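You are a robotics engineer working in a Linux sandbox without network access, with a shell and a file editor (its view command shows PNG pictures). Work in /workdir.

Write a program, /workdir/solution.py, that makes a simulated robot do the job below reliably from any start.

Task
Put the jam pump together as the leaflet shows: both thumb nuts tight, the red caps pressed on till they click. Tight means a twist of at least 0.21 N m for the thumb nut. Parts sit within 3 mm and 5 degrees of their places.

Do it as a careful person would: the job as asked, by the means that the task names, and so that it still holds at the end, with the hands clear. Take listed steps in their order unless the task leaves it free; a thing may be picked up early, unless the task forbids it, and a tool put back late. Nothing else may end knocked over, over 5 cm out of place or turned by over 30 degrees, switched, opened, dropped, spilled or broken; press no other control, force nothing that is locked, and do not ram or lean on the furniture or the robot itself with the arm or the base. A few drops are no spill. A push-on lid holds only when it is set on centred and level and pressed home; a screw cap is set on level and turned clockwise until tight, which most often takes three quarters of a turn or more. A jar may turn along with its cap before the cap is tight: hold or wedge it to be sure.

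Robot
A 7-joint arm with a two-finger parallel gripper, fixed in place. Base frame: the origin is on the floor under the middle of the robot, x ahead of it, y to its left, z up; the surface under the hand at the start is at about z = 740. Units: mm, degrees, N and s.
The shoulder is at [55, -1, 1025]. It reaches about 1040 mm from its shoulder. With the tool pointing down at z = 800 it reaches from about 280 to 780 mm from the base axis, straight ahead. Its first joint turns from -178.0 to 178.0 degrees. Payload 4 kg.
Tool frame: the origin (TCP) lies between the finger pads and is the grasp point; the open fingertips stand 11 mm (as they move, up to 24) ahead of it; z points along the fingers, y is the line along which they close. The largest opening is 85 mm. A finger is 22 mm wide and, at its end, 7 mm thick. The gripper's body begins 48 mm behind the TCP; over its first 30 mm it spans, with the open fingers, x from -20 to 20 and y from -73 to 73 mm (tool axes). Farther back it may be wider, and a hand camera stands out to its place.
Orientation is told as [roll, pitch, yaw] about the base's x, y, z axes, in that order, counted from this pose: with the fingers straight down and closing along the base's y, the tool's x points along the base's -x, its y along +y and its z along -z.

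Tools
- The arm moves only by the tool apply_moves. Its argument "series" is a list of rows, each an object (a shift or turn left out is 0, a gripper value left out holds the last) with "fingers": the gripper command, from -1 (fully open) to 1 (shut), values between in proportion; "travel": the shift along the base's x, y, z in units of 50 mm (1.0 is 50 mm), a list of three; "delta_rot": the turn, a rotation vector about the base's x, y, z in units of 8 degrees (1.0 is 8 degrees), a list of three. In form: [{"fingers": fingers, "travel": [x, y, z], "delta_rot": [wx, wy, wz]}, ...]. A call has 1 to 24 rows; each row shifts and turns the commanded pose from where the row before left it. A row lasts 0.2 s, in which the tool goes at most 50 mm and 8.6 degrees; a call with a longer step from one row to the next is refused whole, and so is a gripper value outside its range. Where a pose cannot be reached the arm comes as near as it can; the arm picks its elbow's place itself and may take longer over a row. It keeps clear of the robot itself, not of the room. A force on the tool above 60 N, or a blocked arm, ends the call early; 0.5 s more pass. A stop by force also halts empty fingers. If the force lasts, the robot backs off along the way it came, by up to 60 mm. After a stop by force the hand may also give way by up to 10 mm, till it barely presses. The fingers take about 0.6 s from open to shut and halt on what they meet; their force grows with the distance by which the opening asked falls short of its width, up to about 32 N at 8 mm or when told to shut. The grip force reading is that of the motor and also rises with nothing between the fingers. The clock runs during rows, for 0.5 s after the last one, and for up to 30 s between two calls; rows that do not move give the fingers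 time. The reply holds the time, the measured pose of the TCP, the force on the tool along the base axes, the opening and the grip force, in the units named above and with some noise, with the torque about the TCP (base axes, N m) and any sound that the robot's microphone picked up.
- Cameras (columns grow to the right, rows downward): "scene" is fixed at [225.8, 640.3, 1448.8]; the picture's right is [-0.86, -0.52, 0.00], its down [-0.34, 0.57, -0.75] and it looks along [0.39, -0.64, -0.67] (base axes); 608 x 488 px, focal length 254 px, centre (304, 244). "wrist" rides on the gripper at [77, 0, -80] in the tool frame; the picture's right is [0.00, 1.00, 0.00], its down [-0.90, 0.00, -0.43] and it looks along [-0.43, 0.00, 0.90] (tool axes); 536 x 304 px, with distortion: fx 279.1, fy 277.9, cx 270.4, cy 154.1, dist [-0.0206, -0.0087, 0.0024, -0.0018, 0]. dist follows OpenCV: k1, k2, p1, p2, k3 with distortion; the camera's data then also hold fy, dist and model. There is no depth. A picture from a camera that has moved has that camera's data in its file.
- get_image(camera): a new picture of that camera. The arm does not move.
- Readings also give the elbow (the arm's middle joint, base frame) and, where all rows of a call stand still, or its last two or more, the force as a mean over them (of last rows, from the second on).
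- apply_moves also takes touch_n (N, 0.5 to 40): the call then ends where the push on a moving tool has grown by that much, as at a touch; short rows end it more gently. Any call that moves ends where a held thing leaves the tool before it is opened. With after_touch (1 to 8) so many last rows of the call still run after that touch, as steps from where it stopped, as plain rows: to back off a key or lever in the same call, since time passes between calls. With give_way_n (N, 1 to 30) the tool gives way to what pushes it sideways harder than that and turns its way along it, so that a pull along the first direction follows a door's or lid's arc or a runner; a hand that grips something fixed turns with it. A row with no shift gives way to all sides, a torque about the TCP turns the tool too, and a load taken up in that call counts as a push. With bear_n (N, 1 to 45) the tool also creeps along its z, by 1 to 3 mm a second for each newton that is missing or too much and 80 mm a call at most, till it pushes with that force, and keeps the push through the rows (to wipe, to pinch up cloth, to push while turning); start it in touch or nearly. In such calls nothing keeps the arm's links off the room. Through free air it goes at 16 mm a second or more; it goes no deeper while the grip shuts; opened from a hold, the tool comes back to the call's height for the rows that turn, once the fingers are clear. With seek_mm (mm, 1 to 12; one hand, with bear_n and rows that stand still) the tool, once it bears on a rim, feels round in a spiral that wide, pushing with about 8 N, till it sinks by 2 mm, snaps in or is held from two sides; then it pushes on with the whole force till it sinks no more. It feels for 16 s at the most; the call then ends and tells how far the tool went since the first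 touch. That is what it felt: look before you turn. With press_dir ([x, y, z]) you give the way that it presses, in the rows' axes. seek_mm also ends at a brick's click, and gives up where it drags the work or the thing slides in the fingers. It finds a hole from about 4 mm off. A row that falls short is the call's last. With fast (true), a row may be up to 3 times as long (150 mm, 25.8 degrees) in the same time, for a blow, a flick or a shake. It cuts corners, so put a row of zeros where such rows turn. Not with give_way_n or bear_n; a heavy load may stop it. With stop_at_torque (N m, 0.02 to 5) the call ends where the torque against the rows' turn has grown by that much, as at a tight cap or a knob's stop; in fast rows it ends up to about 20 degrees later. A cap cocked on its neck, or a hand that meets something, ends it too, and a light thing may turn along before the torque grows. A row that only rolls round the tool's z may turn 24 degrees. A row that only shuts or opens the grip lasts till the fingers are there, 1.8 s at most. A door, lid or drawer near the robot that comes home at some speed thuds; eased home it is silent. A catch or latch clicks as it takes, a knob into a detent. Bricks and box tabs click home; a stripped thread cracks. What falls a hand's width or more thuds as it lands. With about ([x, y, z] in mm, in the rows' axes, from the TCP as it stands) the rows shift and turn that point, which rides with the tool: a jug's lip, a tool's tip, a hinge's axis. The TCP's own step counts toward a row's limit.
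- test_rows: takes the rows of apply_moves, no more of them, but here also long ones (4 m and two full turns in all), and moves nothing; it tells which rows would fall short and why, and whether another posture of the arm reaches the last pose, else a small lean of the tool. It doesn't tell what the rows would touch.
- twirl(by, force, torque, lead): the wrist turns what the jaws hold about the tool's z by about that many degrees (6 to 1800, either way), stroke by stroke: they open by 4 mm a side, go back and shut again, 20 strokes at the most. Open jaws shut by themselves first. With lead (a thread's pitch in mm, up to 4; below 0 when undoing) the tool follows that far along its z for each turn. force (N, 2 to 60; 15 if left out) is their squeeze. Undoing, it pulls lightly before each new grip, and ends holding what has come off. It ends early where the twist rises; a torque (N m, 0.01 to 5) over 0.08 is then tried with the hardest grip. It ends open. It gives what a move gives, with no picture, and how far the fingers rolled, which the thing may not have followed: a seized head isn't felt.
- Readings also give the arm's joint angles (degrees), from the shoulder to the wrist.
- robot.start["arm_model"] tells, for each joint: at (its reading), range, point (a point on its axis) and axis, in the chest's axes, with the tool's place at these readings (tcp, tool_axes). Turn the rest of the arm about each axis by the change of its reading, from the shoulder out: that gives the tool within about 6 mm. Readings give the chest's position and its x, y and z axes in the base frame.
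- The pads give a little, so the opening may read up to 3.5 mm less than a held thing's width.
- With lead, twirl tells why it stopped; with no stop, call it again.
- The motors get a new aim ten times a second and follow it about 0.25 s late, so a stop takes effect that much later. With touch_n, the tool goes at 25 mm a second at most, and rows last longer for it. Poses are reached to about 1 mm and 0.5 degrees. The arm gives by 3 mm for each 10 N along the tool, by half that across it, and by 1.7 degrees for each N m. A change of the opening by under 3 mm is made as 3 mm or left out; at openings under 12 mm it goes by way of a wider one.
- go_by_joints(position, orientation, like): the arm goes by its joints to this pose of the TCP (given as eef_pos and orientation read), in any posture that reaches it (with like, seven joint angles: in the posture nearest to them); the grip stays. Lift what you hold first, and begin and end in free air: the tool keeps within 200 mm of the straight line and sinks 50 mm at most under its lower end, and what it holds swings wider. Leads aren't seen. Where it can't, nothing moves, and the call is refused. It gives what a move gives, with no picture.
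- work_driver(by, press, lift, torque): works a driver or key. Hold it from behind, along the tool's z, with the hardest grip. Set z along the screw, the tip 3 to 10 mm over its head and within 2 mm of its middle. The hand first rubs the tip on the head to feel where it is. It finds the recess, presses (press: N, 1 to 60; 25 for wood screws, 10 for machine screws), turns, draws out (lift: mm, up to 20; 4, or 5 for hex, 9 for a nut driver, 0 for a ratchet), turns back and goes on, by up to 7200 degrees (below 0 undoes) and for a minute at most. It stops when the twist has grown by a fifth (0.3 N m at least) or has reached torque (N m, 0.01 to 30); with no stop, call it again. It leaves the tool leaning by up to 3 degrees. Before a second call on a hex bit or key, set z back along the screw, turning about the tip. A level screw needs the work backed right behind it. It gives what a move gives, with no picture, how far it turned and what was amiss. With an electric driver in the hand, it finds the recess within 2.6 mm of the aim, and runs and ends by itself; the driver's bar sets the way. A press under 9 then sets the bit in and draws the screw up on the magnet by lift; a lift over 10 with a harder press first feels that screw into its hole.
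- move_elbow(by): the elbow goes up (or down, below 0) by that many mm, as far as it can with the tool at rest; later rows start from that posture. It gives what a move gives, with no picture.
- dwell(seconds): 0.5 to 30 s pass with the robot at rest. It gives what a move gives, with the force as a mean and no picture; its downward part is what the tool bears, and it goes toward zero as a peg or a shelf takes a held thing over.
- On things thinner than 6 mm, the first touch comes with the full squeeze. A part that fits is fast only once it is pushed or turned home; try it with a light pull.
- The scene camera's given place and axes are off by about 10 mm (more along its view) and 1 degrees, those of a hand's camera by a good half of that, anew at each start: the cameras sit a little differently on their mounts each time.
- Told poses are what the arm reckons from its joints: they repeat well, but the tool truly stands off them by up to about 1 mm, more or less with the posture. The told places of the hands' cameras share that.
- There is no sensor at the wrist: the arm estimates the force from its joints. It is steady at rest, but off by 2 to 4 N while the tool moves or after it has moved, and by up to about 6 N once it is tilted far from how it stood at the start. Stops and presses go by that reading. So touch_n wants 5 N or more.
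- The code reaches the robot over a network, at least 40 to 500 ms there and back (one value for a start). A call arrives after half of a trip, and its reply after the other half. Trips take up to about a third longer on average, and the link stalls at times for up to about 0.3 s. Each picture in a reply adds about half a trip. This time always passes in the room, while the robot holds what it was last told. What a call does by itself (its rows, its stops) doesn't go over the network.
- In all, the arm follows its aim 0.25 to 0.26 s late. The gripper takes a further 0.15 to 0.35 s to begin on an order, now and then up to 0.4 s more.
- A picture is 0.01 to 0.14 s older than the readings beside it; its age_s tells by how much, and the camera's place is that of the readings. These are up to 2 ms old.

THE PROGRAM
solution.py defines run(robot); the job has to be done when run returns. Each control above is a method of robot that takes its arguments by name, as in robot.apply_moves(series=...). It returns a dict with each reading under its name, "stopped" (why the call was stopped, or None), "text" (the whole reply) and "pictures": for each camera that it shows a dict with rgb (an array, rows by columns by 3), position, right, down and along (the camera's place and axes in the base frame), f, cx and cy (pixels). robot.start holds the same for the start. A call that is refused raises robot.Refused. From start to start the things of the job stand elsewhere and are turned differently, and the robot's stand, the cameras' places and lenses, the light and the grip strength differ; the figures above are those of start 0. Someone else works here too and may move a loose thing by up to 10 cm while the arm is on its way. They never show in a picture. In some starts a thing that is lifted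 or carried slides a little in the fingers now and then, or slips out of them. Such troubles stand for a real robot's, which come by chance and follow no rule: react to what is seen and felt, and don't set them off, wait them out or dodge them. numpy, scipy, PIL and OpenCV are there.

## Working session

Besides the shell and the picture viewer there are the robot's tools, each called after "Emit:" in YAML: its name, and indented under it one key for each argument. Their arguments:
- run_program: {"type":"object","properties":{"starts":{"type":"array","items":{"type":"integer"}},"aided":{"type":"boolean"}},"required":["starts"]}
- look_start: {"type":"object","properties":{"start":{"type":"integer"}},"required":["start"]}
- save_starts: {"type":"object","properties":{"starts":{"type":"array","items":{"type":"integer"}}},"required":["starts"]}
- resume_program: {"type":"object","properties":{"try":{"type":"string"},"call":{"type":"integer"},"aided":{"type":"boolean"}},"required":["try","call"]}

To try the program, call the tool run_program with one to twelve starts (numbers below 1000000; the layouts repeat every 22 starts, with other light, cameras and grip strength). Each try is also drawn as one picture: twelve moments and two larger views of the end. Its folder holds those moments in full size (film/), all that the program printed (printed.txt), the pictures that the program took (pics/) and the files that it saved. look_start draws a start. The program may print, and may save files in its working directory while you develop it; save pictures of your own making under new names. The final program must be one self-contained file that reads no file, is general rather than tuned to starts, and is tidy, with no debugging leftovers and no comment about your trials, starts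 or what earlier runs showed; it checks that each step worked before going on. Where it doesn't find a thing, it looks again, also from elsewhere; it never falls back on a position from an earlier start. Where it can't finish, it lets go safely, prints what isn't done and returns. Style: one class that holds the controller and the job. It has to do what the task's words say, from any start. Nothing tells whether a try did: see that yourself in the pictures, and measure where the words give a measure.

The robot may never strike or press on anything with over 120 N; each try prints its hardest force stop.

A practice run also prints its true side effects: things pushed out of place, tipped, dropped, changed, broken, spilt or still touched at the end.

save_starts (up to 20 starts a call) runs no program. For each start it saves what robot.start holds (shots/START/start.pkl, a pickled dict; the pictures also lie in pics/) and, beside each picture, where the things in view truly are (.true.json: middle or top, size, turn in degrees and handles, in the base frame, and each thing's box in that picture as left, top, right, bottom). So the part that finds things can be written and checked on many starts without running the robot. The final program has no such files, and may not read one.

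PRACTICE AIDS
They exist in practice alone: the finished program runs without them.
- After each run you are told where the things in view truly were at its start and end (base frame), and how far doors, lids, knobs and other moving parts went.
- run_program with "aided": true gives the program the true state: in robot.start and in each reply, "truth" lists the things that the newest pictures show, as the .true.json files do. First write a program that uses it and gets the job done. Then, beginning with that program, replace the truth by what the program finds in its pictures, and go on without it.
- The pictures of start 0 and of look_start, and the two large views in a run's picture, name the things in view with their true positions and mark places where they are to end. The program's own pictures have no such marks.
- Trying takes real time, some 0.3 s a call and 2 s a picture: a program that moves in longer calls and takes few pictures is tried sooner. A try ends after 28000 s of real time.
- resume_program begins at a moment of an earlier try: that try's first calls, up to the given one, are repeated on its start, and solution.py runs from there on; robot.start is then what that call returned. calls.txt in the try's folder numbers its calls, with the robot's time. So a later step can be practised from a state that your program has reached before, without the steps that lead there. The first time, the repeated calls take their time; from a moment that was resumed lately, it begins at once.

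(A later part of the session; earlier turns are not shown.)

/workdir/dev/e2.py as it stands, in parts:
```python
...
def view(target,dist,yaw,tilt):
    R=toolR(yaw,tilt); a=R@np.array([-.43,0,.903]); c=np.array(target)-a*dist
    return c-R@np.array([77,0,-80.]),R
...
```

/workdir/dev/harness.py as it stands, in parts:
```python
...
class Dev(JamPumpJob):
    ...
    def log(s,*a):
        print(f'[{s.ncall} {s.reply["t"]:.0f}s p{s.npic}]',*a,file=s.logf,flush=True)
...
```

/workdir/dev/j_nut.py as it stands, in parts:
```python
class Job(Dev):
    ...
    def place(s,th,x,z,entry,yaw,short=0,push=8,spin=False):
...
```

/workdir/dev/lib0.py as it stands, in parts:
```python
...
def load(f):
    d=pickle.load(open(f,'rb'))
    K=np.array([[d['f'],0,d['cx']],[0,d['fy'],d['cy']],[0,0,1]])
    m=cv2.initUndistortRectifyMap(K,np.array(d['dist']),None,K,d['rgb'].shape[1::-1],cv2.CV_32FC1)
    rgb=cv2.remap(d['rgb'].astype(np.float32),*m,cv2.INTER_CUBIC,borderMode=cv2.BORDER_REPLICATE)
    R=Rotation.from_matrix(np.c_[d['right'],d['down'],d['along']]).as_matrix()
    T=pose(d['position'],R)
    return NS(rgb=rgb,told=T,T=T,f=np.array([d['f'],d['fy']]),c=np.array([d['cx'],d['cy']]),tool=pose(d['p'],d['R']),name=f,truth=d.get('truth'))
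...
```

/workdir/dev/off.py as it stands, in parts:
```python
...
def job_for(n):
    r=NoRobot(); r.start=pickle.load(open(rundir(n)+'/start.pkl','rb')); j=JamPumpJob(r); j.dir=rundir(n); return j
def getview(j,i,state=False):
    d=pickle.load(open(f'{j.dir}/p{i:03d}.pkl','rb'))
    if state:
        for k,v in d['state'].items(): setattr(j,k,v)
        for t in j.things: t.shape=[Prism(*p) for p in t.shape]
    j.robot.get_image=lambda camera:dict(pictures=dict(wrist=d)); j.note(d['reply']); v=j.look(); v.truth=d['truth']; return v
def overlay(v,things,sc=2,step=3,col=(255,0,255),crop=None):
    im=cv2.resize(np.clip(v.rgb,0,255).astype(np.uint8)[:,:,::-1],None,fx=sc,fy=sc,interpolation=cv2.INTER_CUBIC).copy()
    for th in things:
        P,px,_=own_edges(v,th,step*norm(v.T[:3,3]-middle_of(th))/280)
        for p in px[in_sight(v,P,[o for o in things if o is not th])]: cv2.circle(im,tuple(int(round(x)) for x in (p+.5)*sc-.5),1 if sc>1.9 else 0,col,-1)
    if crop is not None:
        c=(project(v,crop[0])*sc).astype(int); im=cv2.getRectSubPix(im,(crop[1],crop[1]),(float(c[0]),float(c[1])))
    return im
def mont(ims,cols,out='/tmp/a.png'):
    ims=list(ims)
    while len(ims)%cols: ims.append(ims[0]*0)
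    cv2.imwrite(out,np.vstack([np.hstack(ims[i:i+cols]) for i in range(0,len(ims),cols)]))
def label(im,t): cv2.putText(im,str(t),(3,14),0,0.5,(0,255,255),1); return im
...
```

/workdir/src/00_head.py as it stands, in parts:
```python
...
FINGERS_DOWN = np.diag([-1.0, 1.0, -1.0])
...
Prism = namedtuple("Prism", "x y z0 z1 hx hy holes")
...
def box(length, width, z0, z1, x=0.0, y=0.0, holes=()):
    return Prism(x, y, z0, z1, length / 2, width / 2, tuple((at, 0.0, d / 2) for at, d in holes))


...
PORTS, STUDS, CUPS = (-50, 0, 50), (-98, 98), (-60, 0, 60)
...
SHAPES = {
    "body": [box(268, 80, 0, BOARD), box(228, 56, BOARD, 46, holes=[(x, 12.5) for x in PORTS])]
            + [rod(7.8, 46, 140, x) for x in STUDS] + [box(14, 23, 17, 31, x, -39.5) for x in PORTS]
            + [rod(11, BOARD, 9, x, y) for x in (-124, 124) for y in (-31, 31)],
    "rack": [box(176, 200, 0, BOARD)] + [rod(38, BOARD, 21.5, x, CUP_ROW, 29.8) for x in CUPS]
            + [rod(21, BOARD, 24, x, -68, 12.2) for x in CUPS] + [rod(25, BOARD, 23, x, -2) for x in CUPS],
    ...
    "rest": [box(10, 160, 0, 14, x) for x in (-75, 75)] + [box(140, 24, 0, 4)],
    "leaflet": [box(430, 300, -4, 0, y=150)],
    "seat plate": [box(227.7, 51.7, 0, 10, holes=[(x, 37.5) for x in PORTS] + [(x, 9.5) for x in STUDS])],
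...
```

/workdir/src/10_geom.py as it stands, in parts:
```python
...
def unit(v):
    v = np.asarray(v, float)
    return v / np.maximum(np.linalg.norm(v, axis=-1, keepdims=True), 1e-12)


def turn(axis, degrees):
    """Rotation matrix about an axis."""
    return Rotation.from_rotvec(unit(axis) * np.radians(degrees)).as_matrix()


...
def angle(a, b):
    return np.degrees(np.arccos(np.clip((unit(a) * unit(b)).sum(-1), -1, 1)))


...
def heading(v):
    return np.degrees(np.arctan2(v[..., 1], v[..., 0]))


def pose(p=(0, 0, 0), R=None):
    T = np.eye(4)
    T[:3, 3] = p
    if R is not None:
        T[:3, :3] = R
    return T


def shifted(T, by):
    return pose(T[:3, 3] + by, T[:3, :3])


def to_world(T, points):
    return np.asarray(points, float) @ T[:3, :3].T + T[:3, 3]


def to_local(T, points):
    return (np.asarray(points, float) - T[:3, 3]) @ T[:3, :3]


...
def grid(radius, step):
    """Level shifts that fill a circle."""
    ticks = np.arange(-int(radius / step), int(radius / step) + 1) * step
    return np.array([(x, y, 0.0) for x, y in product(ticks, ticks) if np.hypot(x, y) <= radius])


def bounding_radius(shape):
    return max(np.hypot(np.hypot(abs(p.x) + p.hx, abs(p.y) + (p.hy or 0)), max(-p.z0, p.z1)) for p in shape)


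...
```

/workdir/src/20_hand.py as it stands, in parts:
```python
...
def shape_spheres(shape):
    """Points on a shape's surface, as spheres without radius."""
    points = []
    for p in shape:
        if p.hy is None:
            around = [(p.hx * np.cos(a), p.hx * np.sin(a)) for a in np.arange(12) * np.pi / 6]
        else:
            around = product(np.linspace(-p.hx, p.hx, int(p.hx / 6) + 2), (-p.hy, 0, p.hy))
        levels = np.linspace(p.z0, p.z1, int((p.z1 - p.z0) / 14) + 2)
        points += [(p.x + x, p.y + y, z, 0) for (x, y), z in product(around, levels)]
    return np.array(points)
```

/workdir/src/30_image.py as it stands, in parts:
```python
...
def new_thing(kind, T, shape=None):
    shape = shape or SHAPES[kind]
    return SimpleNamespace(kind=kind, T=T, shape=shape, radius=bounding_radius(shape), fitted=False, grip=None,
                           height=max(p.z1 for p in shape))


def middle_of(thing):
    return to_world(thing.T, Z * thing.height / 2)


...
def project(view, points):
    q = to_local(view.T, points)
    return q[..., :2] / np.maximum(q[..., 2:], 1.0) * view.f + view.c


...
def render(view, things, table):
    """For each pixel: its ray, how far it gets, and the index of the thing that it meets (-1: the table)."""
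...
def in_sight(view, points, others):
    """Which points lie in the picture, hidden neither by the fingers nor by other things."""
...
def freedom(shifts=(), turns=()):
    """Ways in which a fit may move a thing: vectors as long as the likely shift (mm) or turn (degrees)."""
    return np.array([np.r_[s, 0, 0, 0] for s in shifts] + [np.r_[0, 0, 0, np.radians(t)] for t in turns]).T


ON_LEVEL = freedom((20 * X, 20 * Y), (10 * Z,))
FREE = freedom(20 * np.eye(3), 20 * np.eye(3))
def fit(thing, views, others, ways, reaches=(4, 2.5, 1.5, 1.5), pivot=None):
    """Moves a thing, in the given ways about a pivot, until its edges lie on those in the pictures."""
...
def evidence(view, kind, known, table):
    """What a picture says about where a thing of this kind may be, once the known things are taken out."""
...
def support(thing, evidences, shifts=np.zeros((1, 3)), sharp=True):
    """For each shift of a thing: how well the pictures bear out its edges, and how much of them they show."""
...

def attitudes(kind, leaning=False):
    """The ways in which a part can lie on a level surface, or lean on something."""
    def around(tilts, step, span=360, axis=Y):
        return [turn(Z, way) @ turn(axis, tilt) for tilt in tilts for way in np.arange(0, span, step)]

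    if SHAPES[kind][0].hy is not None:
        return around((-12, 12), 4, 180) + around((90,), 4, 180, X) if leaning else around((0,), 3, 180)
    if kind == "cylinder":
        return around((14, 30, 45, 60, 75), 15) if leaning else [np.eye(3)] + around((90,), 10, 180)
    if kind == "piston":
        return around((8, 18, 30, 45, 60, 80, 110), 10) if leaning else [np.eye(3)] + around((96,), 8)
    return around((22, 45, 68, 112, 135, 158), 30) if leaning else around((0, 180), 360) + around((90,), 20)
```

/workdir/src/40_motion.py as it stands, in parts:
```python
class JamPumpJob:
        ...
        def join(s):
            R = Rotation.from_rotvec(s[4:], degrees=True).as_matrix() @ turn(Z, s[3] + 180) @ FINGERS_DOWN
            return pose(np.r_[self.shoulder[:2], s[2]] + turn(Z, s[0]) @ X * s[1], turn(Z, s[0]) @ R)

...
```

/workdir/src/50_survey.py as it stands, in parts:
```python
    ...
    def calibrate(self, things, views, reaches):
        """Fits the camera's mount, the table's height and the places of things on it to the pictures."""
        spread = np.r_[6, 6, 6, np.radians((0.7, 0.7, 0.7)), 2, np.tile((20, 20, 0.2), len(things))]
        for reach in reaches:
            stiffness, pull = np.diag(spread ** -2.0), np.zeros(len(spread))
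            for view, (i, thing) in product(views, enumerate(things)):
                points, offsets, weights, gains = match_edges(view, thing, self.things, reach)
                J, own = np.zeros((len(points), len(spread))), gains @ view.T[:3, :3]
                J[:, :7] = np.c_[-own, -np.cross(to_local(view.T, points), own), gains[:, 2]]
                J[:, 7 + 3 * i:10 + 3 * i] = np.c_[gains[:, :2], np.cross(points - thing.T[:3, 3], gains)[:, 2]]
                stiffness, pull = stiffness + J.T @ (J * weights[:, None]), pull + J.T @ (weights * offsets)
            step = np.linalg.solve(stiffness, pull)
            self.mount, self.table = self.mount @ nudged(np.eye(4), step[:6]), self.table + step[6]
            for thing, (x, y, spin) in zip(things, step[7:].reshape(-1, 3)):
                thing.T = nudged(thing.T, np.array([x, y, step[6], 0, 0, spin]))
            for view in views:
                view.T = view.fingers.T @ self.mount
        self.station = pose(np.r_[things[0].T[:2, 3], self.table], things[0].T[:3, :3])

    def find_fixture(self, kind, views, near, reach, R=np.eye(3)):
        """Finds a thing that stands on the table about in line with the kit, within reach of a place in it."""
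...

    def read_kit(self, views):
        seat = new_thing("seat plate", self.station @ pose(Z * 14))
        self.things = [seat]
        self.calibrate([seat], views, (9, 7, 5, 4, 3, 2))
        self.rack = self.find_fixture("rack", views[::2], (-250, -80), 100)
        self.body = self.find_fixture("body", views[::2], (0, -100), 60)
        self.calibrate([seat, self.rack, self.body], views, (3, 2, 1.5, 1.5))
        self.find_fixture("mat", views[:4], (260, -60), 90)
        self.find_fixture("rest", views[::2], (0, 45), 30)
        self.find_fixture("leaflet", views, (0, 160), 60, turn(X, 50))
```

View /tmp/a.png

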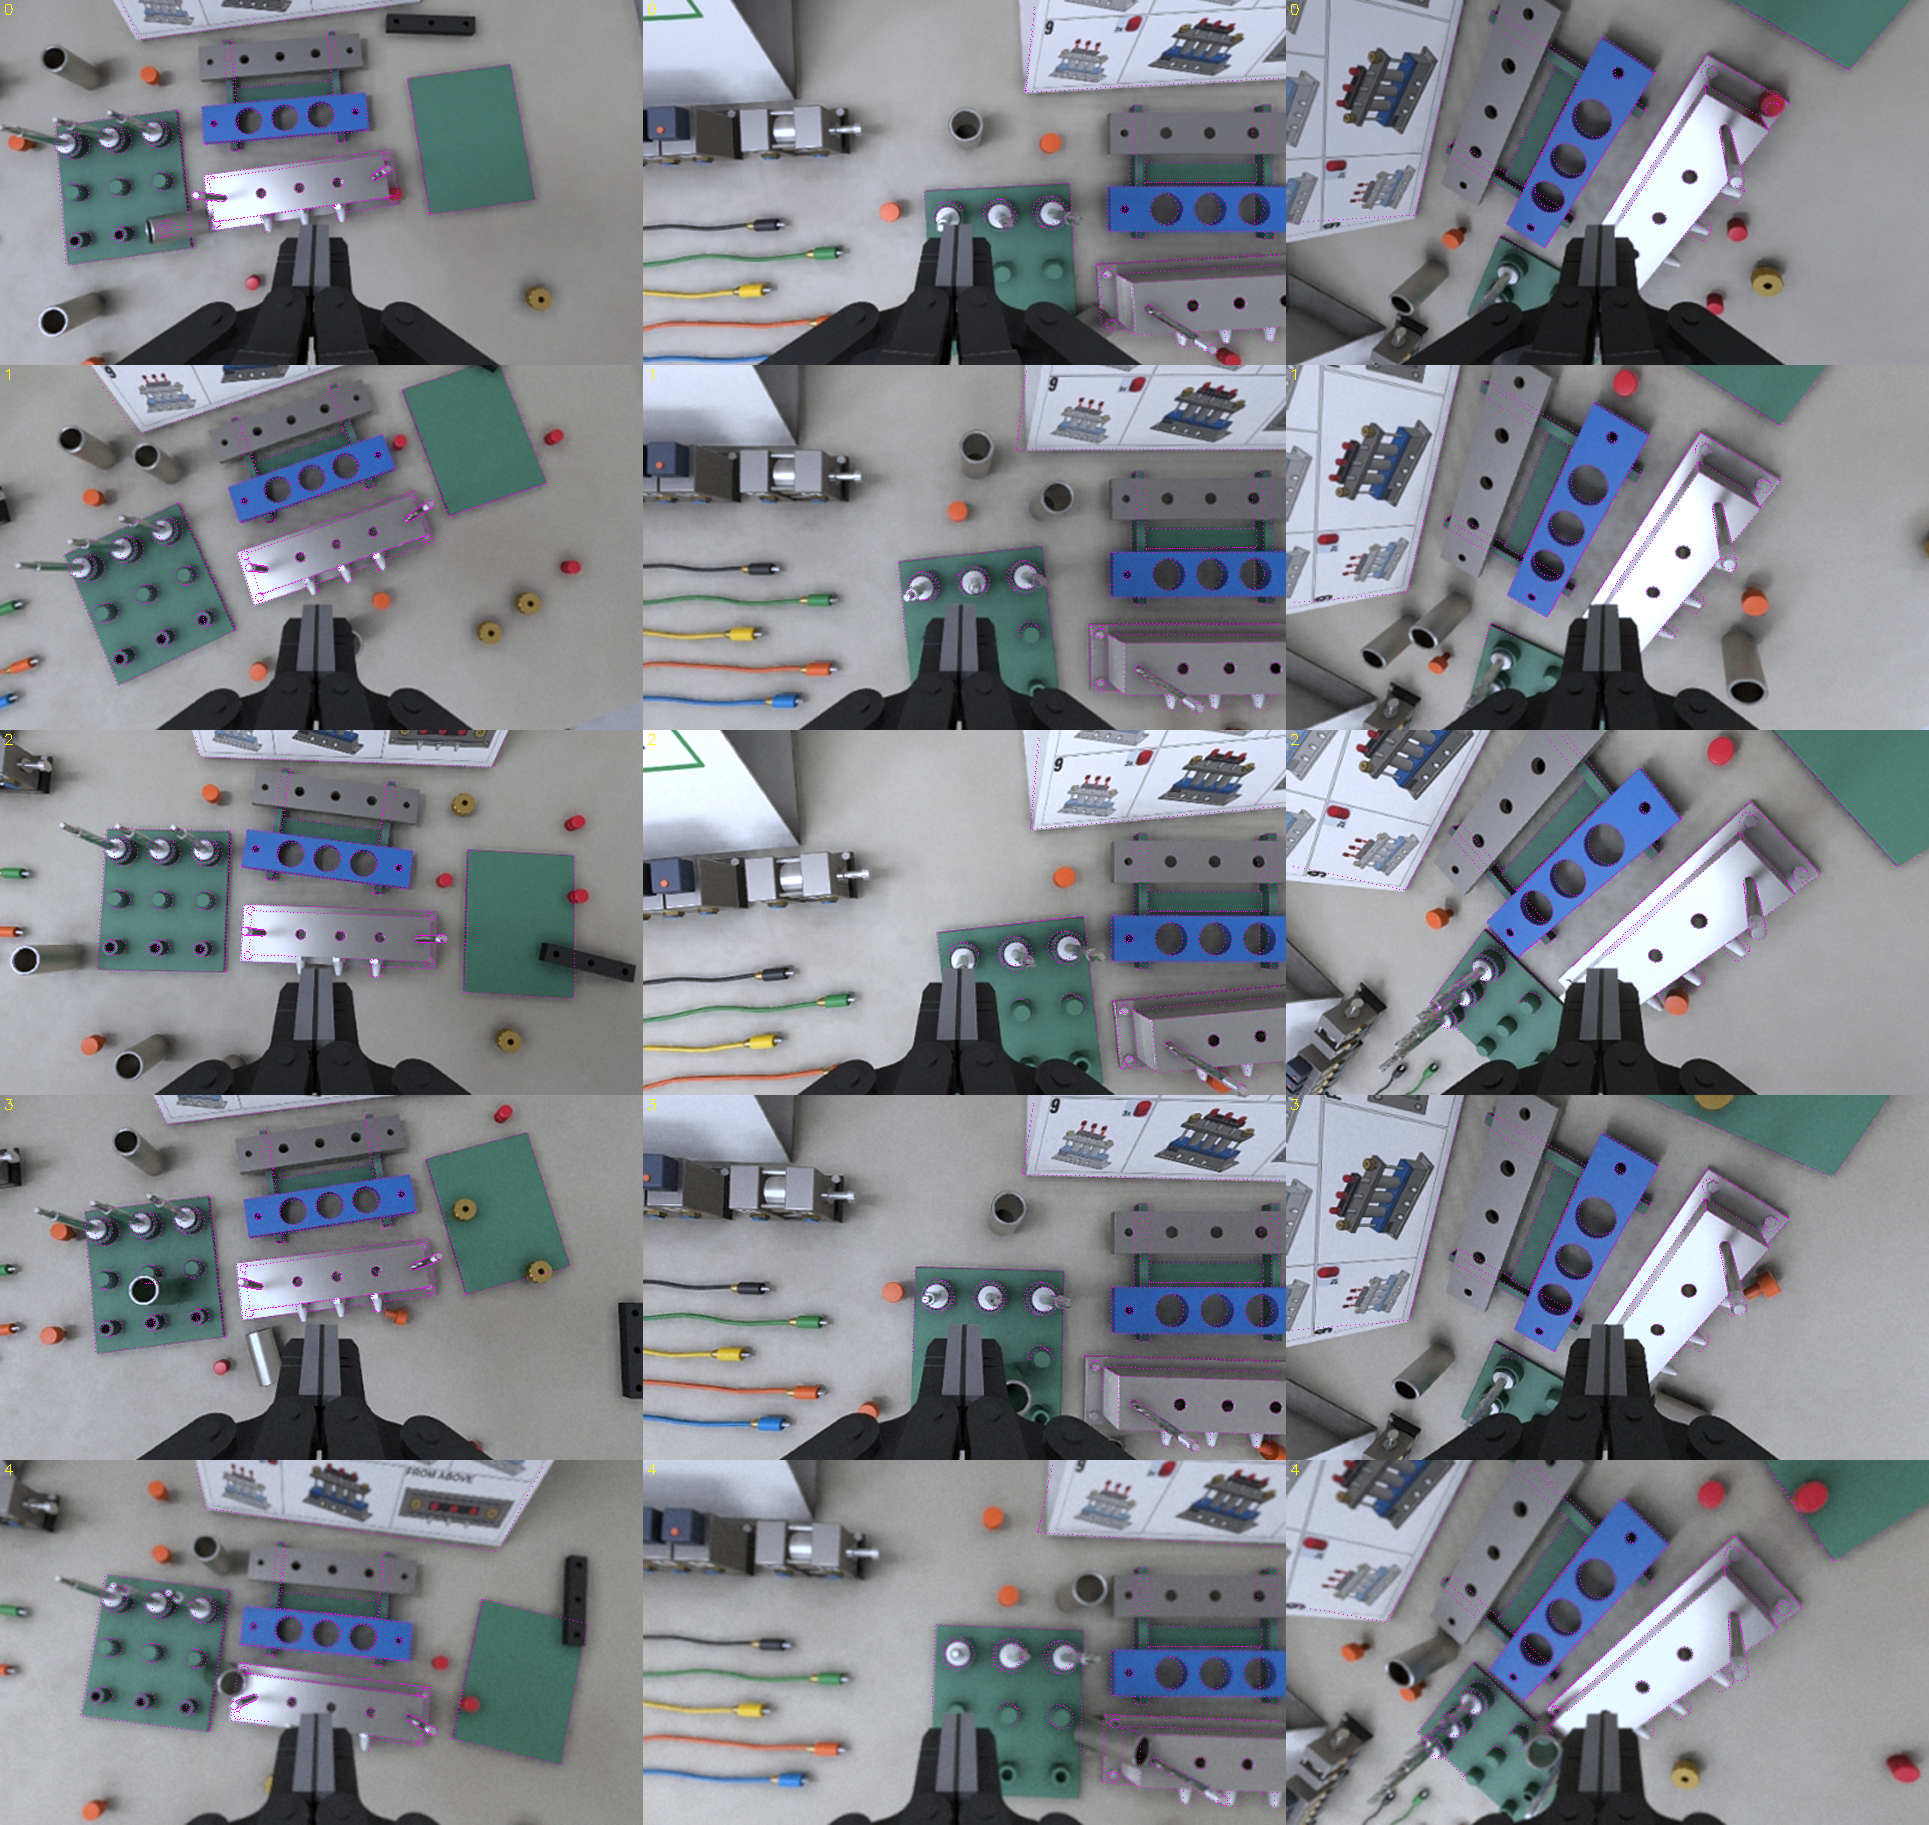

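```bash
cd /workdir && cat > /tmp/t2.py <<'EOF'
exec(open('/workdir/dev/off.py').read())
import copyreg; copyreg.pickle(Prism, lambda p:(tuple,(tuple(p),)))
out={}
for n in range(22):
    j=job_for(n); V=[getview(j,i) for i in range(9)]; j.station=pickle.load(open(j.dir+'/p001.pkl','rb'))['state']['station']
    j.read_kit(V); out[n]={k:getattr(j,k) for k in('things','station','body','rack','mount','table','balance')}
pickle.dump(out,open('/tmp/kit.pkl','wb'))
EOF
python3 /tmp/t2.py; cat >> dev/off.py <<'EOF'
def kit(n):
    j=job_for(n)
    for k,v in pickle.load(open('/tmp/kit.pkl','rb'))[n].items(): setattr(j,k,v)
    for t in j.things: t.shape=[Prism(*p) for p in t.shape]
    return j,[getview(j,i) for i in range(9)]
TRUE=pickle.load(open('/workdir/dev/true.pkl','rb'))
EOF
cat > /tmp/t3.py <<'EOF'
exec(open('/workdir/dev/off.py').read())
ims=[];L=[]
for n in range(22):
    j,V=kit(n); v=V[3]; tool=v.fingers.T; v.fingers=new_thing('f',pose((0,0,0)),[box(1,1,0,1)])
    pad=new_thing('pad',tool.copy(),[box(22,14,-13.5,24)])
    fit(pad,[v],[],freedom(tool[:3,:3].T[:2]*10),(6,4,2,1.5)); print(n,to_local(tool,pad.T[:3,3])[:2],round(j.table,1),end=' ')
    ims.append(label(overlay(v,[pad],3,crop=(to_world(tool,(11,0,5)),240)),n))
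    ev=[evidence(v,'leaflet',j.things[:-1],j.table) for v in V]; best=[]
    for w in (400,410,420,430):
      for a in (45,50,55,60,65):
        th=new_thing('leaflet',j.body.T@pose((0,255,0),turn(X,a)),[box(w,300,-1,0,y=150)]); sh=np.array([(x,y,z) for x in range(-16,17,4) for y in range(-10,11,2) for z in (0,4,8)]); s=support(th,ev,sh@j.body.T[:3,:3].T,False)[0]
        best.append((round(s.max()),w,a,sh[s.argmax()].tolist()))
    print(max(best))
mont(ims,8)
EOF
python3 /tmp/t3.py
```

```text
0 [-4.3   0.62] 741.1 (1494, 420, 60, [0, -2, 4])
1 [-3.16 -0.92] 740.6 (1531, 420, 65, [0, 0, 0])
2 [-1.93  0.94] 739.7 (1550, 420, 65, [0, 2, 0])
3 [-1.13  0.09] 740.5 (1428, 420, 65, [0, 0, 0])
4 [-4.    0.65] 740.8 (1596, 420, 65, [0, 0, 0])
5 [-1.35 -0.9 ] 740.1 (1401, 430, 55, [-16, -10, 0])
6 [-4.68 -0.61] 741.6 (1383, 420, 60, [0, 0, 0])
7 [-3.62  0.94] 741.3 (1520, 420, 60, [0, 0, 4])
8 [-1.71  0.98] 740.9 (894, 400, 65, [16, -10, 0])
9 [-1.13 -0.76] 740.3 (1600, 420, 65, [0, 2, 0])
10 [-1.39 -0.9 ] 739.2 (1455, 430, 60, [4, 0, 0])
11 [-1.32 -0.62] 740.7 (1559, 420, 65, [0, 0, 0])
12 [-3.8  -0.65] 740.8 (872, 400, 60, [16, -10, 4])
13 [-4.   -0.56] 742.2 (917, 400, 55, [-16, -10, 0])
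14 [-3.46 -0.04] 741.6 (1569, 420, 65, [0, 0, 0])
15 [-1.58 -0.72] 739.8 (1501, 420, 60, [0, 0, 4])
16 [-0.68 -0.64] 740.7 (1551, 420, 65, [0, 0, 0])
17 [-0.33 -0.86] 739.8 (1586, 420, 60, [0, -2, 4])
18 [-0.39  1.02] 739.9 (736, 410, 50, [16, -10, 0])
19 [-3.29 -0.87] 740.9 (1331, 420, 65, [0, 0, 0])
20 [-2.11  0.05] 741.3 (1423, 420, 65, [-8, -2, 0])
21 [-1.33  0.71] 740.7 (1496, 420, 65, [0, 2, 0])
```

View /tmp/a.png

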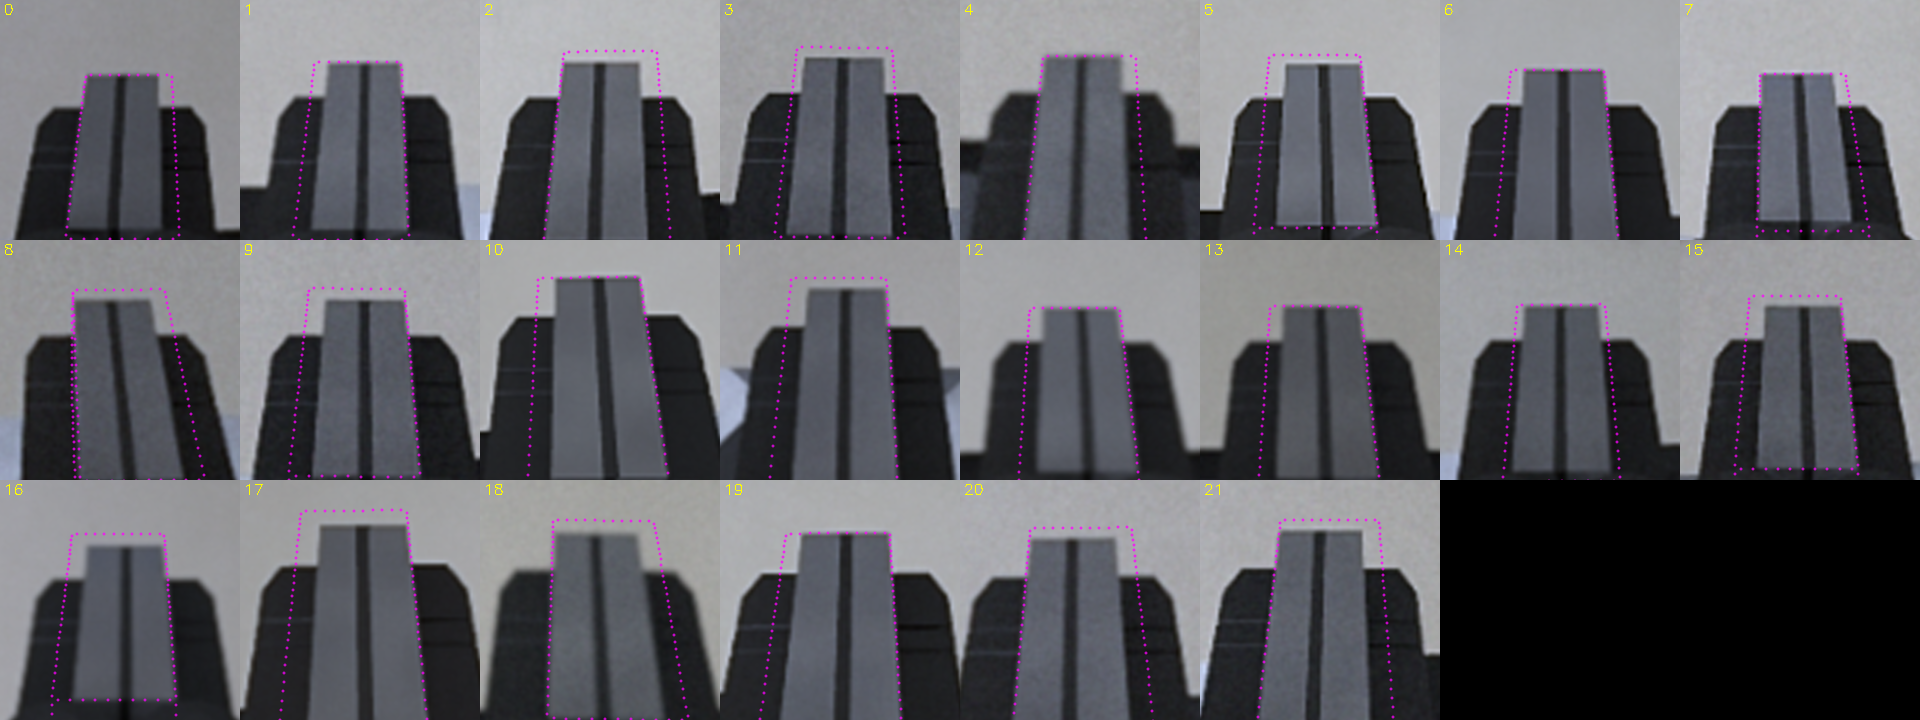

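```bash
cd /workdir && cat > /tmp/t3.py <<'EOF'
exec(open('/workdir/dev/off.py').read())
R=[]
for n in range(22):
    j,V=kit(n); row=[]
    for v in V[:6]:
        tool=v.fingers.T
        def edge(a,b):
            t=np.linspace(0,1,61); P=np.array(a)+t[:,None]*(np.array(b)-a); pr=cv2.remap(v.rgb,project(v,to_world(tool,P)).astype(np.float32)[None],None,cv2.INTER_CUBIC)[0].mean(1)
            g=np.abs(np.gradient(pr)); g=np.maximum(g-.5*g.max(),0); return (P*g[:,None]).sum(0)/g.sum()
        row.append([(edge((11,3,17),(11,3,27))[2]+edge((11,-3,17),(11,-3,27))[2])/2]+[edge((11,s*4,z),(11,s*8,z))[1] for z in (5,-8) for s in(-1,1)])
    r=np.median(row,0); R.append([j.table,r[0],(r[1]+r[2])/2,r[2]-r[1],(r[3]+r[4])/2,r[4]-r[3]]); print(n,np.array(R[-1]),j.gap)
R=np.array(R); print(R.mean(0),R.std(0)); p=np.polyfit(R[:,0]-740,R[:,1],1); print(p,(R[:,1]-np.polyval(p,R[:,0]-740)).std())
j,V=kit(17); v=V[0]; rgb=v.rgb[150:180,410:430].mean((0,1))+4; c=-np.diff(np.log(rgb)); print(c,heading(c),norm(c),j.balance)
ims=[]
for n in (5,8,12,13,18,17):
    j,V=kit(n); ims+=[label(overlay(V[i],j.things[-1:],1),n) for i in (0,1,5)]
mont(ims,3)
EOF
python3 /tmp/t3.py
```

```text
0 [741.14  18.83  -0.12  11.27  -0.17  11.25] 0.0
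1 [740.59  19.2    0.31  11.41   0.24  11.57] 0.0
2 [739.73  18.33  -0.28  11.02  -0.28  11.03] 0.0
3 [740.5   19.64  -0.01  11.29   0.04  11.25] 0.0
4 [740.79  18.78  -0.17  11.52  -0.12  11.45] 0.0
5 [740.12  19.33   0.35  11.21   0.32  11.2 ] 0.0
6 [741.65  17.29   0.36  11.29   0.34  11.12] 0.0
7 [741.26  19.12  -0.21  11.24  -0.19  11.34] 0.0
8 [740.87  18.93  -0.48  11.5   -0.5   11.45] 0.0
9 [740.33  19.18   0.54  11.33   0.46  11.33] 0.0
10 [739.24  21.87   0.18  11.46   0.16  11.38] 0.0
11 [740.69  19.76   0.55  11.35   0.68  11.34] 0.0
12 [740.84  18.37   0.16  11.45   0.19  11.39] 0.0
13 [742.17  18.09   0.32  11.53   0.28  11.39] 0.0
14 [741.58  18.59   0.03  11.44   0.01  11.35] 0.0
15 [739.84  18.71   0.42  11.32   0.48  11.33] 0.0
16 [740.7   19.32   0.54  11.56   0.54  11.57] 0.0
17 [739.79  20.18   0.45  11.35   0.51  11.25] 0.0
18 [739.9   20.08  -0.19  11.6   -0.21  11.62] 0.0
19 [740.87  18.94   0.28  11.26   0.3   11.32] 0.0
20 [741.34  18.27  -1.06  11.17  -1.14  11.22] 0.0
21 [740.66  19.72  -0.41  11.29  -0.46  11.4 ] 0.0
[740.66  19.12   0.07  11.36   0.07  11.34] [0.69 0.9  0.4  0.14 0.42 0.14]
[-0.89 19.71] 0.6478733106842016
[-0.44  0.1 ] 167.21016 0.45111558 [0.9  1.03 1.23]
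```

View /tmp/a.png

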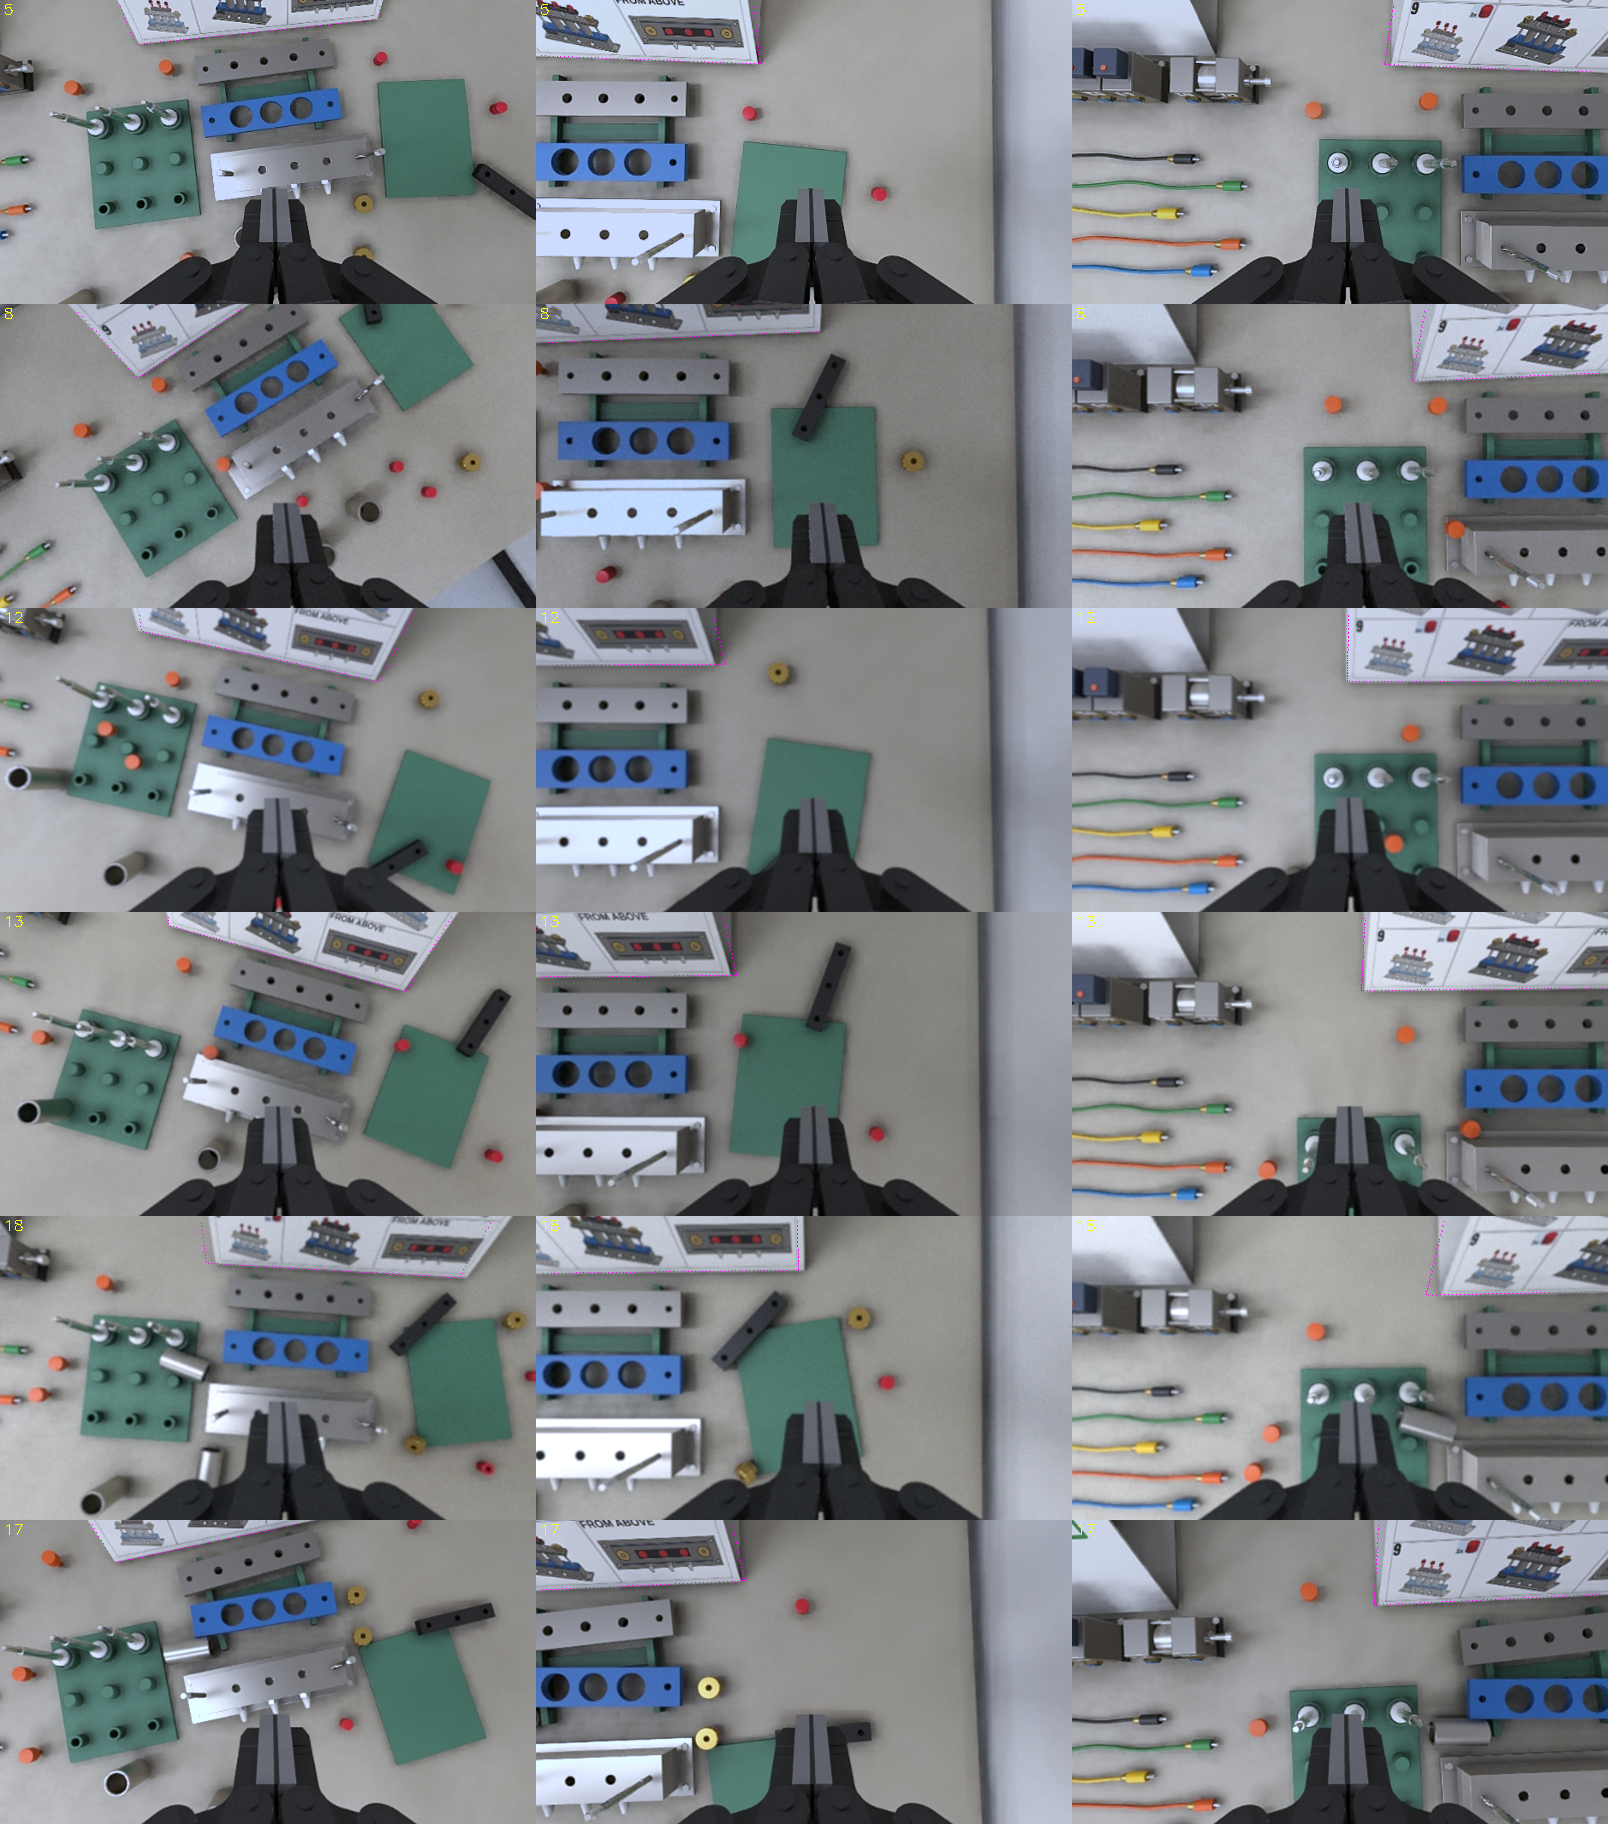

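```bash
cd /workdir && python3 - <<'EOF'
import re
def sub(f,a,b):
    s=open(f).read(); assert a in s,(f,a); open(f,'w').write(s.replace(a,b))
sub('src/00_head.py','[box(430, 300, -4, 0, y=150)]','[box(421, 298, -2, 0, y=149)]')
sub('src/20_hand.py','int(p.hx / 6) + 2','int(p.hx / 4.5) + 2')
s=open('src/30_image.py').read()
s=s[:s.index('def attitudes')]+'''def attitudes(kind):
    """The ways in which a part can stand, lie and lean, as three lists."""
    def around(tilts, step, span=360, axis=Y):
        return [turn(Z, way) @ turn(axis, tilt) for tilt in tilts for way in np.arange(0, span, step)]

    if SHAPES[kind][0].hy is not None:
        step = 360 / SHAPES[kind][0].hx
        return around([0], step, 180), around([90], step, 180, X), around((5, 11, 20), step)
    if kind == "cylinder":
        return around([0], 360), around([90], 10, 180), around((14, 30, 45, 60, 75), 15)
    if kind == "piston":
        return around([0], 360), around([96], 8), around((8, 18, 30, 45, 60, 80, 110), 10)
    return around([0], 360), around([180], 360) + around([90], 20), around((22, 45, 68, 112, 135, 158), 30)


def crowds(points, radius, most):
    """The middles of the densest groups of points, seen from above."""
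    middles = []
    while len(points) and len(middles) < most:
        cells, counts = np.unique(np.round(points[:, :2] / 16), axis=0, return_counts=True)
        if counts.max() < 12:
            break
        near = norm(points[:, :2] - cells[counts.argmax()] * 16, axis=1) < radius
        middles.append(points[near].mean(0))
        points = points[~near & (norm(points[:, :2] - middles[-1][:2], axis=1) > radius)]
    return middles
'''
s=s.replace('''    return SimpleNamespace(kind=kind, T=T, shape=shape, radius=bounding_radius(shape), fitted=False, grip=None,
                           height=max(p.z1 for p in shape))''','''    height = max(p.z1 for p in shape)
    return SimpleNamespace(kind=kind, T=T, shape=shape, height=height, radius=bounding_radius(shape),
                           span=np.hypot(height, 2 * max(p.hx for p in shape)), fitted=False, level=True, grip=None)''')
open('src/30_image.py','w').write(s)
s=open('src/50_survey.py').read()
s=s[:s.index('    def read_kit')]+'''    def read_kit(self, views):
        seat = new_thing("seat plate", self.station @ pose(Z * 14))
        self.things = [seat]
        self.calibrate([seat], views, (9, 7, 5, 4, 3, 2))
        self.station = pose(np.r_[seat.T[:2, 3], self.table], seat.T[:3, :3])
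        self.body = self.find_fixture("body", views[::2], (0, -100), 90)
        self.station = self.body.T @ pose(Y * 100)
        self.rack = self.find_fixture("rack", views[::2], (-250, -60), 130)
        self.calibrate([seat, self.rack, self.body], views, (3, 2, 1.5, 1.5))
        self.station = self.body.T @ pose(Y * 100)
        self.find_fixture("mat", views[:4], (250, -60), 130)
        self.find_fixture("rest", views[::2], (0, 45), 90)
        self.find_fixture("leaflet", views, (0, 155), 110, turn(X, 64))

    def relief(self, known):
        """A function that gives the height of the known things, or of the table, under points."""
        top = SimpleNamespace(T=self.station @ pose(Z * 1e5, FINGERS_DOWN), f=np.full(2, 5e4),
                              c=np.array([320, 260]), size=np.array([640, 520]))
        rays, depth, _ = render(top, known, self.table)
        heights = top.T[2, 3] + rays[..., 2] * depth

        def under(points):
            pixels = np.clip(project(top, points) + 0.5, 0, top.size - 1).astype(int)
            return heights[pixels[..., 1], pixels[..., 0]]
        return under

    def recognise(self, kind, turns, centre, reach, evidences, known, under):
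        """The best fit of a part that rests, turned in one of the given ways, within reach of a place."""
        evidences = [e for e in evidences if in_sight(e.view, centre + grid(reach, reach * 0.7), []).mean() > 0.4]
        evidences = sorted(evidences, key=lambda e: norm(e.view.T[:3, 3] - centre))[:4]
        if not evidences:
            return None
        shifts, guesses = grid(reach, norm(evidences[0].view.T[:3, 3] - centre) / 80), []
        for R in turns:
            part = new_thing(kind, pose(R=R))
            part.T[:3, 3] = centre - middle_of(part)
            hull = to_world(part.T, shape_spheres(part.shape)[:, :3])
            hull -= 2.5 * unit((hull - centre) * (1, 1, 0))
            resting = shifts + (under(hull + shifts[:, None]) - hull[:, 2]).max(1, keepdims=True) * Z
            score = support(part, evidences, resting, sharp=False)[0]
            guesses.append((score.max(), shifted(part.T, resting[score.argmax()])))
        fits = []
        for (_, T), level in product(sorted(guesses, key=lambda g: -g[0])[:4], (True, False)):
            if not level or abs(T[2, 2]) > 0.9999 or abs(T[2, 2]) < 0.11:
                part = new_thing(kind, T)
                fit(part, [e.view for e in evidences], known, ON_LEVEL if level else FREE)
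                (score,), (shown,) = support(part, evidences)
                part.level, part.quality, part.score = level, score / (shown + 30), score + 0.04 * shown * level
                fits.append(part)
        return max(fits, key=lambda p: p.score)
'''
s=s.replace('''        self.station = pose(np.r_[things[0].T[:2, 3], self.table], things[0].T[:3, :3])
''','')
open('src/50_survey.py','w').write(s)
EOF
python3 /tmp/t2.py; cat > /tmp/t4.py <<'EOF'
exec(open('/workdir/dev/off.py').read())
for n in eval(sys.argv[1]):
    j,V=kit(n); print('==',n)
    for kind,cnt in (('clamp plate',1),('piston',3),('yoke bar',1),('check valve',3),('rod cap',3),('thumb nut',2),('cylinder',3)):
        t=time.time(); known=list(j.things); ev=[evidence(v,kind,known,j.table) for v in V]; under=j.relief(known); t1=time.time()-t
        span=new_thing(kind,None).span
        cues=np.vstack([e.cues for e in ev]); q=to_local(j.station,cues); cues=cues[(abs(q[:,0])<470)&(q[:,1]>-400)&(q[:,1]<230)]
        seeds=crowds(cues,span*.6,12 if kind=='cylinder' else cnt+2); reach=15+span*.3
        if kind=='piston': seeds=[to_world(j.rack.T,(x,66,62)) for x in CUPS]; reach=8
        if kind=='clamp plate': seeds=[to_world([t for t in known if t.kind=='rest'][0].T,(0,44,19))]; reach=20
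        out=[]
        for s in seeds:
            r=[]
            for A in attitudes(kind):
                p=j.recognise(kind,A,s,reach,ev,known,under)
                if p is None: break
                r.append(p)
                if p.quality>.45 or (kind=='cylinder' and len(r)==2 and max(a.quality for a in r)<.05): break
            if not r: continue
            p=max(r,key=lambda p:p.score); T=min([a for a in TRUE[n] if a[0]==kind],key=lambda a:norm(a[1]-middle_of(p))); d=norm(T[1]-middle_of(p))
            out.append((p,f"{'/'.join(str(round(a.quality*100)) for a in r)}{'' if p.level else 'f'}"+(f"(d{d:.0f} t{angle(p.T[:3,2],Z):.0f}/{T[3]:.0f})" if d<40 and (d>2.5 or T[3] or not p.level) else '' if d<40 else 'X')))
        out.sort(key=lambda a:-a[0].score); keep=[]
        for p,s in out:
            if all(norm(middle_of(p)-middle_of(k[0]))>span*.4 for k in keep): keep.append((p,s))
        j.things+=[k[0] for k in keep[:cnt]]
        print(' ',kind[:7],f'{time.time()-t:.0f}s',' '.join(k[1] for k in keep[:cnt]),'|',' '.join(k[1] for k in keep[cnt:cnt+2]),end=';')
    print()
EOF
export OMP_NUM_THREADS=1 OPENBLAS_NUM_THREADS=1; (timeout 550 python3 -u /tmp/t4.py '(0,3,4,11)' > /tmp/o1 2>&1 &  timeout 550 python3 -u /tmp/t4.py '(17,18,19,21)' > /tmp/o2 2>&1; wait); cat /tmp/o1 /tmp/o2
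```

```text
== 0
  clamp p 8s 36/3/20 | ;  piston 6s 15/-18/0 11/-19/1 19/-6/5 | ;  yoke ba 24s -38/-37/-37X | -44/-46/-45X -35/-31/-31X;  check v 3s 41/8/39 36/4/29f(d1 t4/0) 29/2/33f(d20 t42/0) | -24/7/-2fX;  rod cap 3s 50 48 37/17/28f(d1 t3/0) | ;  thumb n 4s 40/22/39 35/-7/33f(d1 t2/0) | -41/-40/-40X;  cylinde 11s 25/1/41f(d5 t7/0) -20/7/0fX -9/-7X | -17/-12X -11/-7(d9 t90/50);
== 3
  clamp p 8s 37/0/25 | ;  piston 5s 15/-18/2 17/-21/1 14/-15/2 | ;  yoke ba 24s -40/-39/-49fX | -55/-56/-52fX -27/-30/-25X;  check v 4s -18/22/23(d1 t90/91) 44/7/39 37/13/39 | -26/-10/-11X;  rod cap 2s 50 42/29/43 45 | ;  thumb n 5s 38/2/38 36/5/32X | ;  cylinde 10s -9/30/11(d1 t90/90) 19/-12/17 -8/-5X | -17/-6fX -11/-2fX;
== 4
  clamp p 7s 23/-6/19 | ;  piston 5s 10/-20/-4 4/-14/-3 -1/-19/-6 | ;  yoke ba 26s -51/-49/-38X | -43/-44/-35X -58/-57/-57X;  check v 4s 36/-9/37 28/-1/28 27/-9/28 | -30/-6/-4f(d16 t57/0) -19/-10/-8fX;  rod cap 3s 46 43/32/43f(d1 t3/0) 33/23/38f(d2 t6/0) | ;  thumb n 4s 38/16/37X 24/-4/25 | -51/-48/-41X;  cylinde 9s 29/-2/15 -21/-1X -7/-2X | -14/-15X -12/-17X;
== 11
  clamp p 6s 31/7/18 | ;  piston 4s 9/-20/-2 14/-18/-3 9/-16/-6 | ;  yoke ba 24s 43/-2/43f(d1 t17/17) | -26/-21/-51fX -48/-26/-31X;  check v 1s 50 46 42/14/44 | -24/-12/-14X;  rod cap 3s 51 44/30/45 44/33/47 | ;  thumb n 4s 32/6/32 41/22/42X | -27/-20/-25X -52/-49/-52X;  cylinde 9s -16/33/23(d2 t90/90) -18/-5X -22/-16X | -15/-13X -16/-3fX;
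== 17
  clamp p 8s 38/2/35 | ;  piston 4s 21/-19/2 15/-15/5 15/-11/2f(d2 t0/0) | ;  yoke ba 26s 35/-1/43f(d1 t4/5) | -30/-14/-23X;  check v 3s 37/12/34 44/12/47 43/9/43 | -24/-1/10fX -53/-54/-52X;  rod cap 2s 46 50f(d0 t3/0) 35/28/40f(d1 t5/0) | ;  thumb n 6s 36/6/11 35/6/36X | ;  cylinde 10s 48 -13/12/2(d1 t90/90) -3/-10X | -7/-16fX -20/-10X;
== 18
  clamp p 7s 23/-6/20 | ;  piston 6s 10/-17/-2 1/-12/-5 -2/-17/-7 | ;  yoke ba 28s 36/-7/37 | -56/-55/-56X -48/-23/-52fX;  check v 3s 31/9/33 38/10/39 33/-6/31 | -22/-16/-12fX;  rod cap 4s 40/29/41 35/26/33f(d1 t171/180) 23/23/28 | ;  thumb n 4s 30/9/34 14/3/25f(d1 t53/52) | ;  cylinde 10s 36/-7/20 -8/5(d2 t90/90) -9/1fX | -14/-12X -20/-13X;
== 19
  clamp p 7s 36/-7/21 | ;  piston 4s 19/-20/-4 14/-22/8 16/-11/12 | ;  yoke ba 30s -25/-28/-24X | -57/-55/-55fX;  check v 3s 45/-4/46 47 36/6/38 | -14/-11/-7fX;  rod cap 5s 22/28/24(d1 t90/97) 39/22/40f(d1 t19/23) 31/13/35f(d1 t24/23) | ;  thumb n 4s 46X 40/19/18 | ;  cylinde 9s 37/-3/19f(d1 t1/0) -12/-2fX -12/-15fX | -14/-17X -14/-18X;
== 21
  clamp p 5s 35/-2/16 | ;  piston 5s 18/-19/0 14/-14/1 9/-26/0 | ;  yoke ba 26s -40/-33/-5fX | -26/-57/-56X -37/-34/-33X;  check v 4s 47 44/7/44 -19/21/-6(d1 t90/91) | -22/8/6fX;  rod cap 2s 49 43/30/43 41/31/43 | ;  thumb n 4s 44/13/17 33/18/34X | -43/-43/-41X;  cylinde 10s 33/-18/18 -7/-2X -7/-9X | -11/-6X -16/-8fX;
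```

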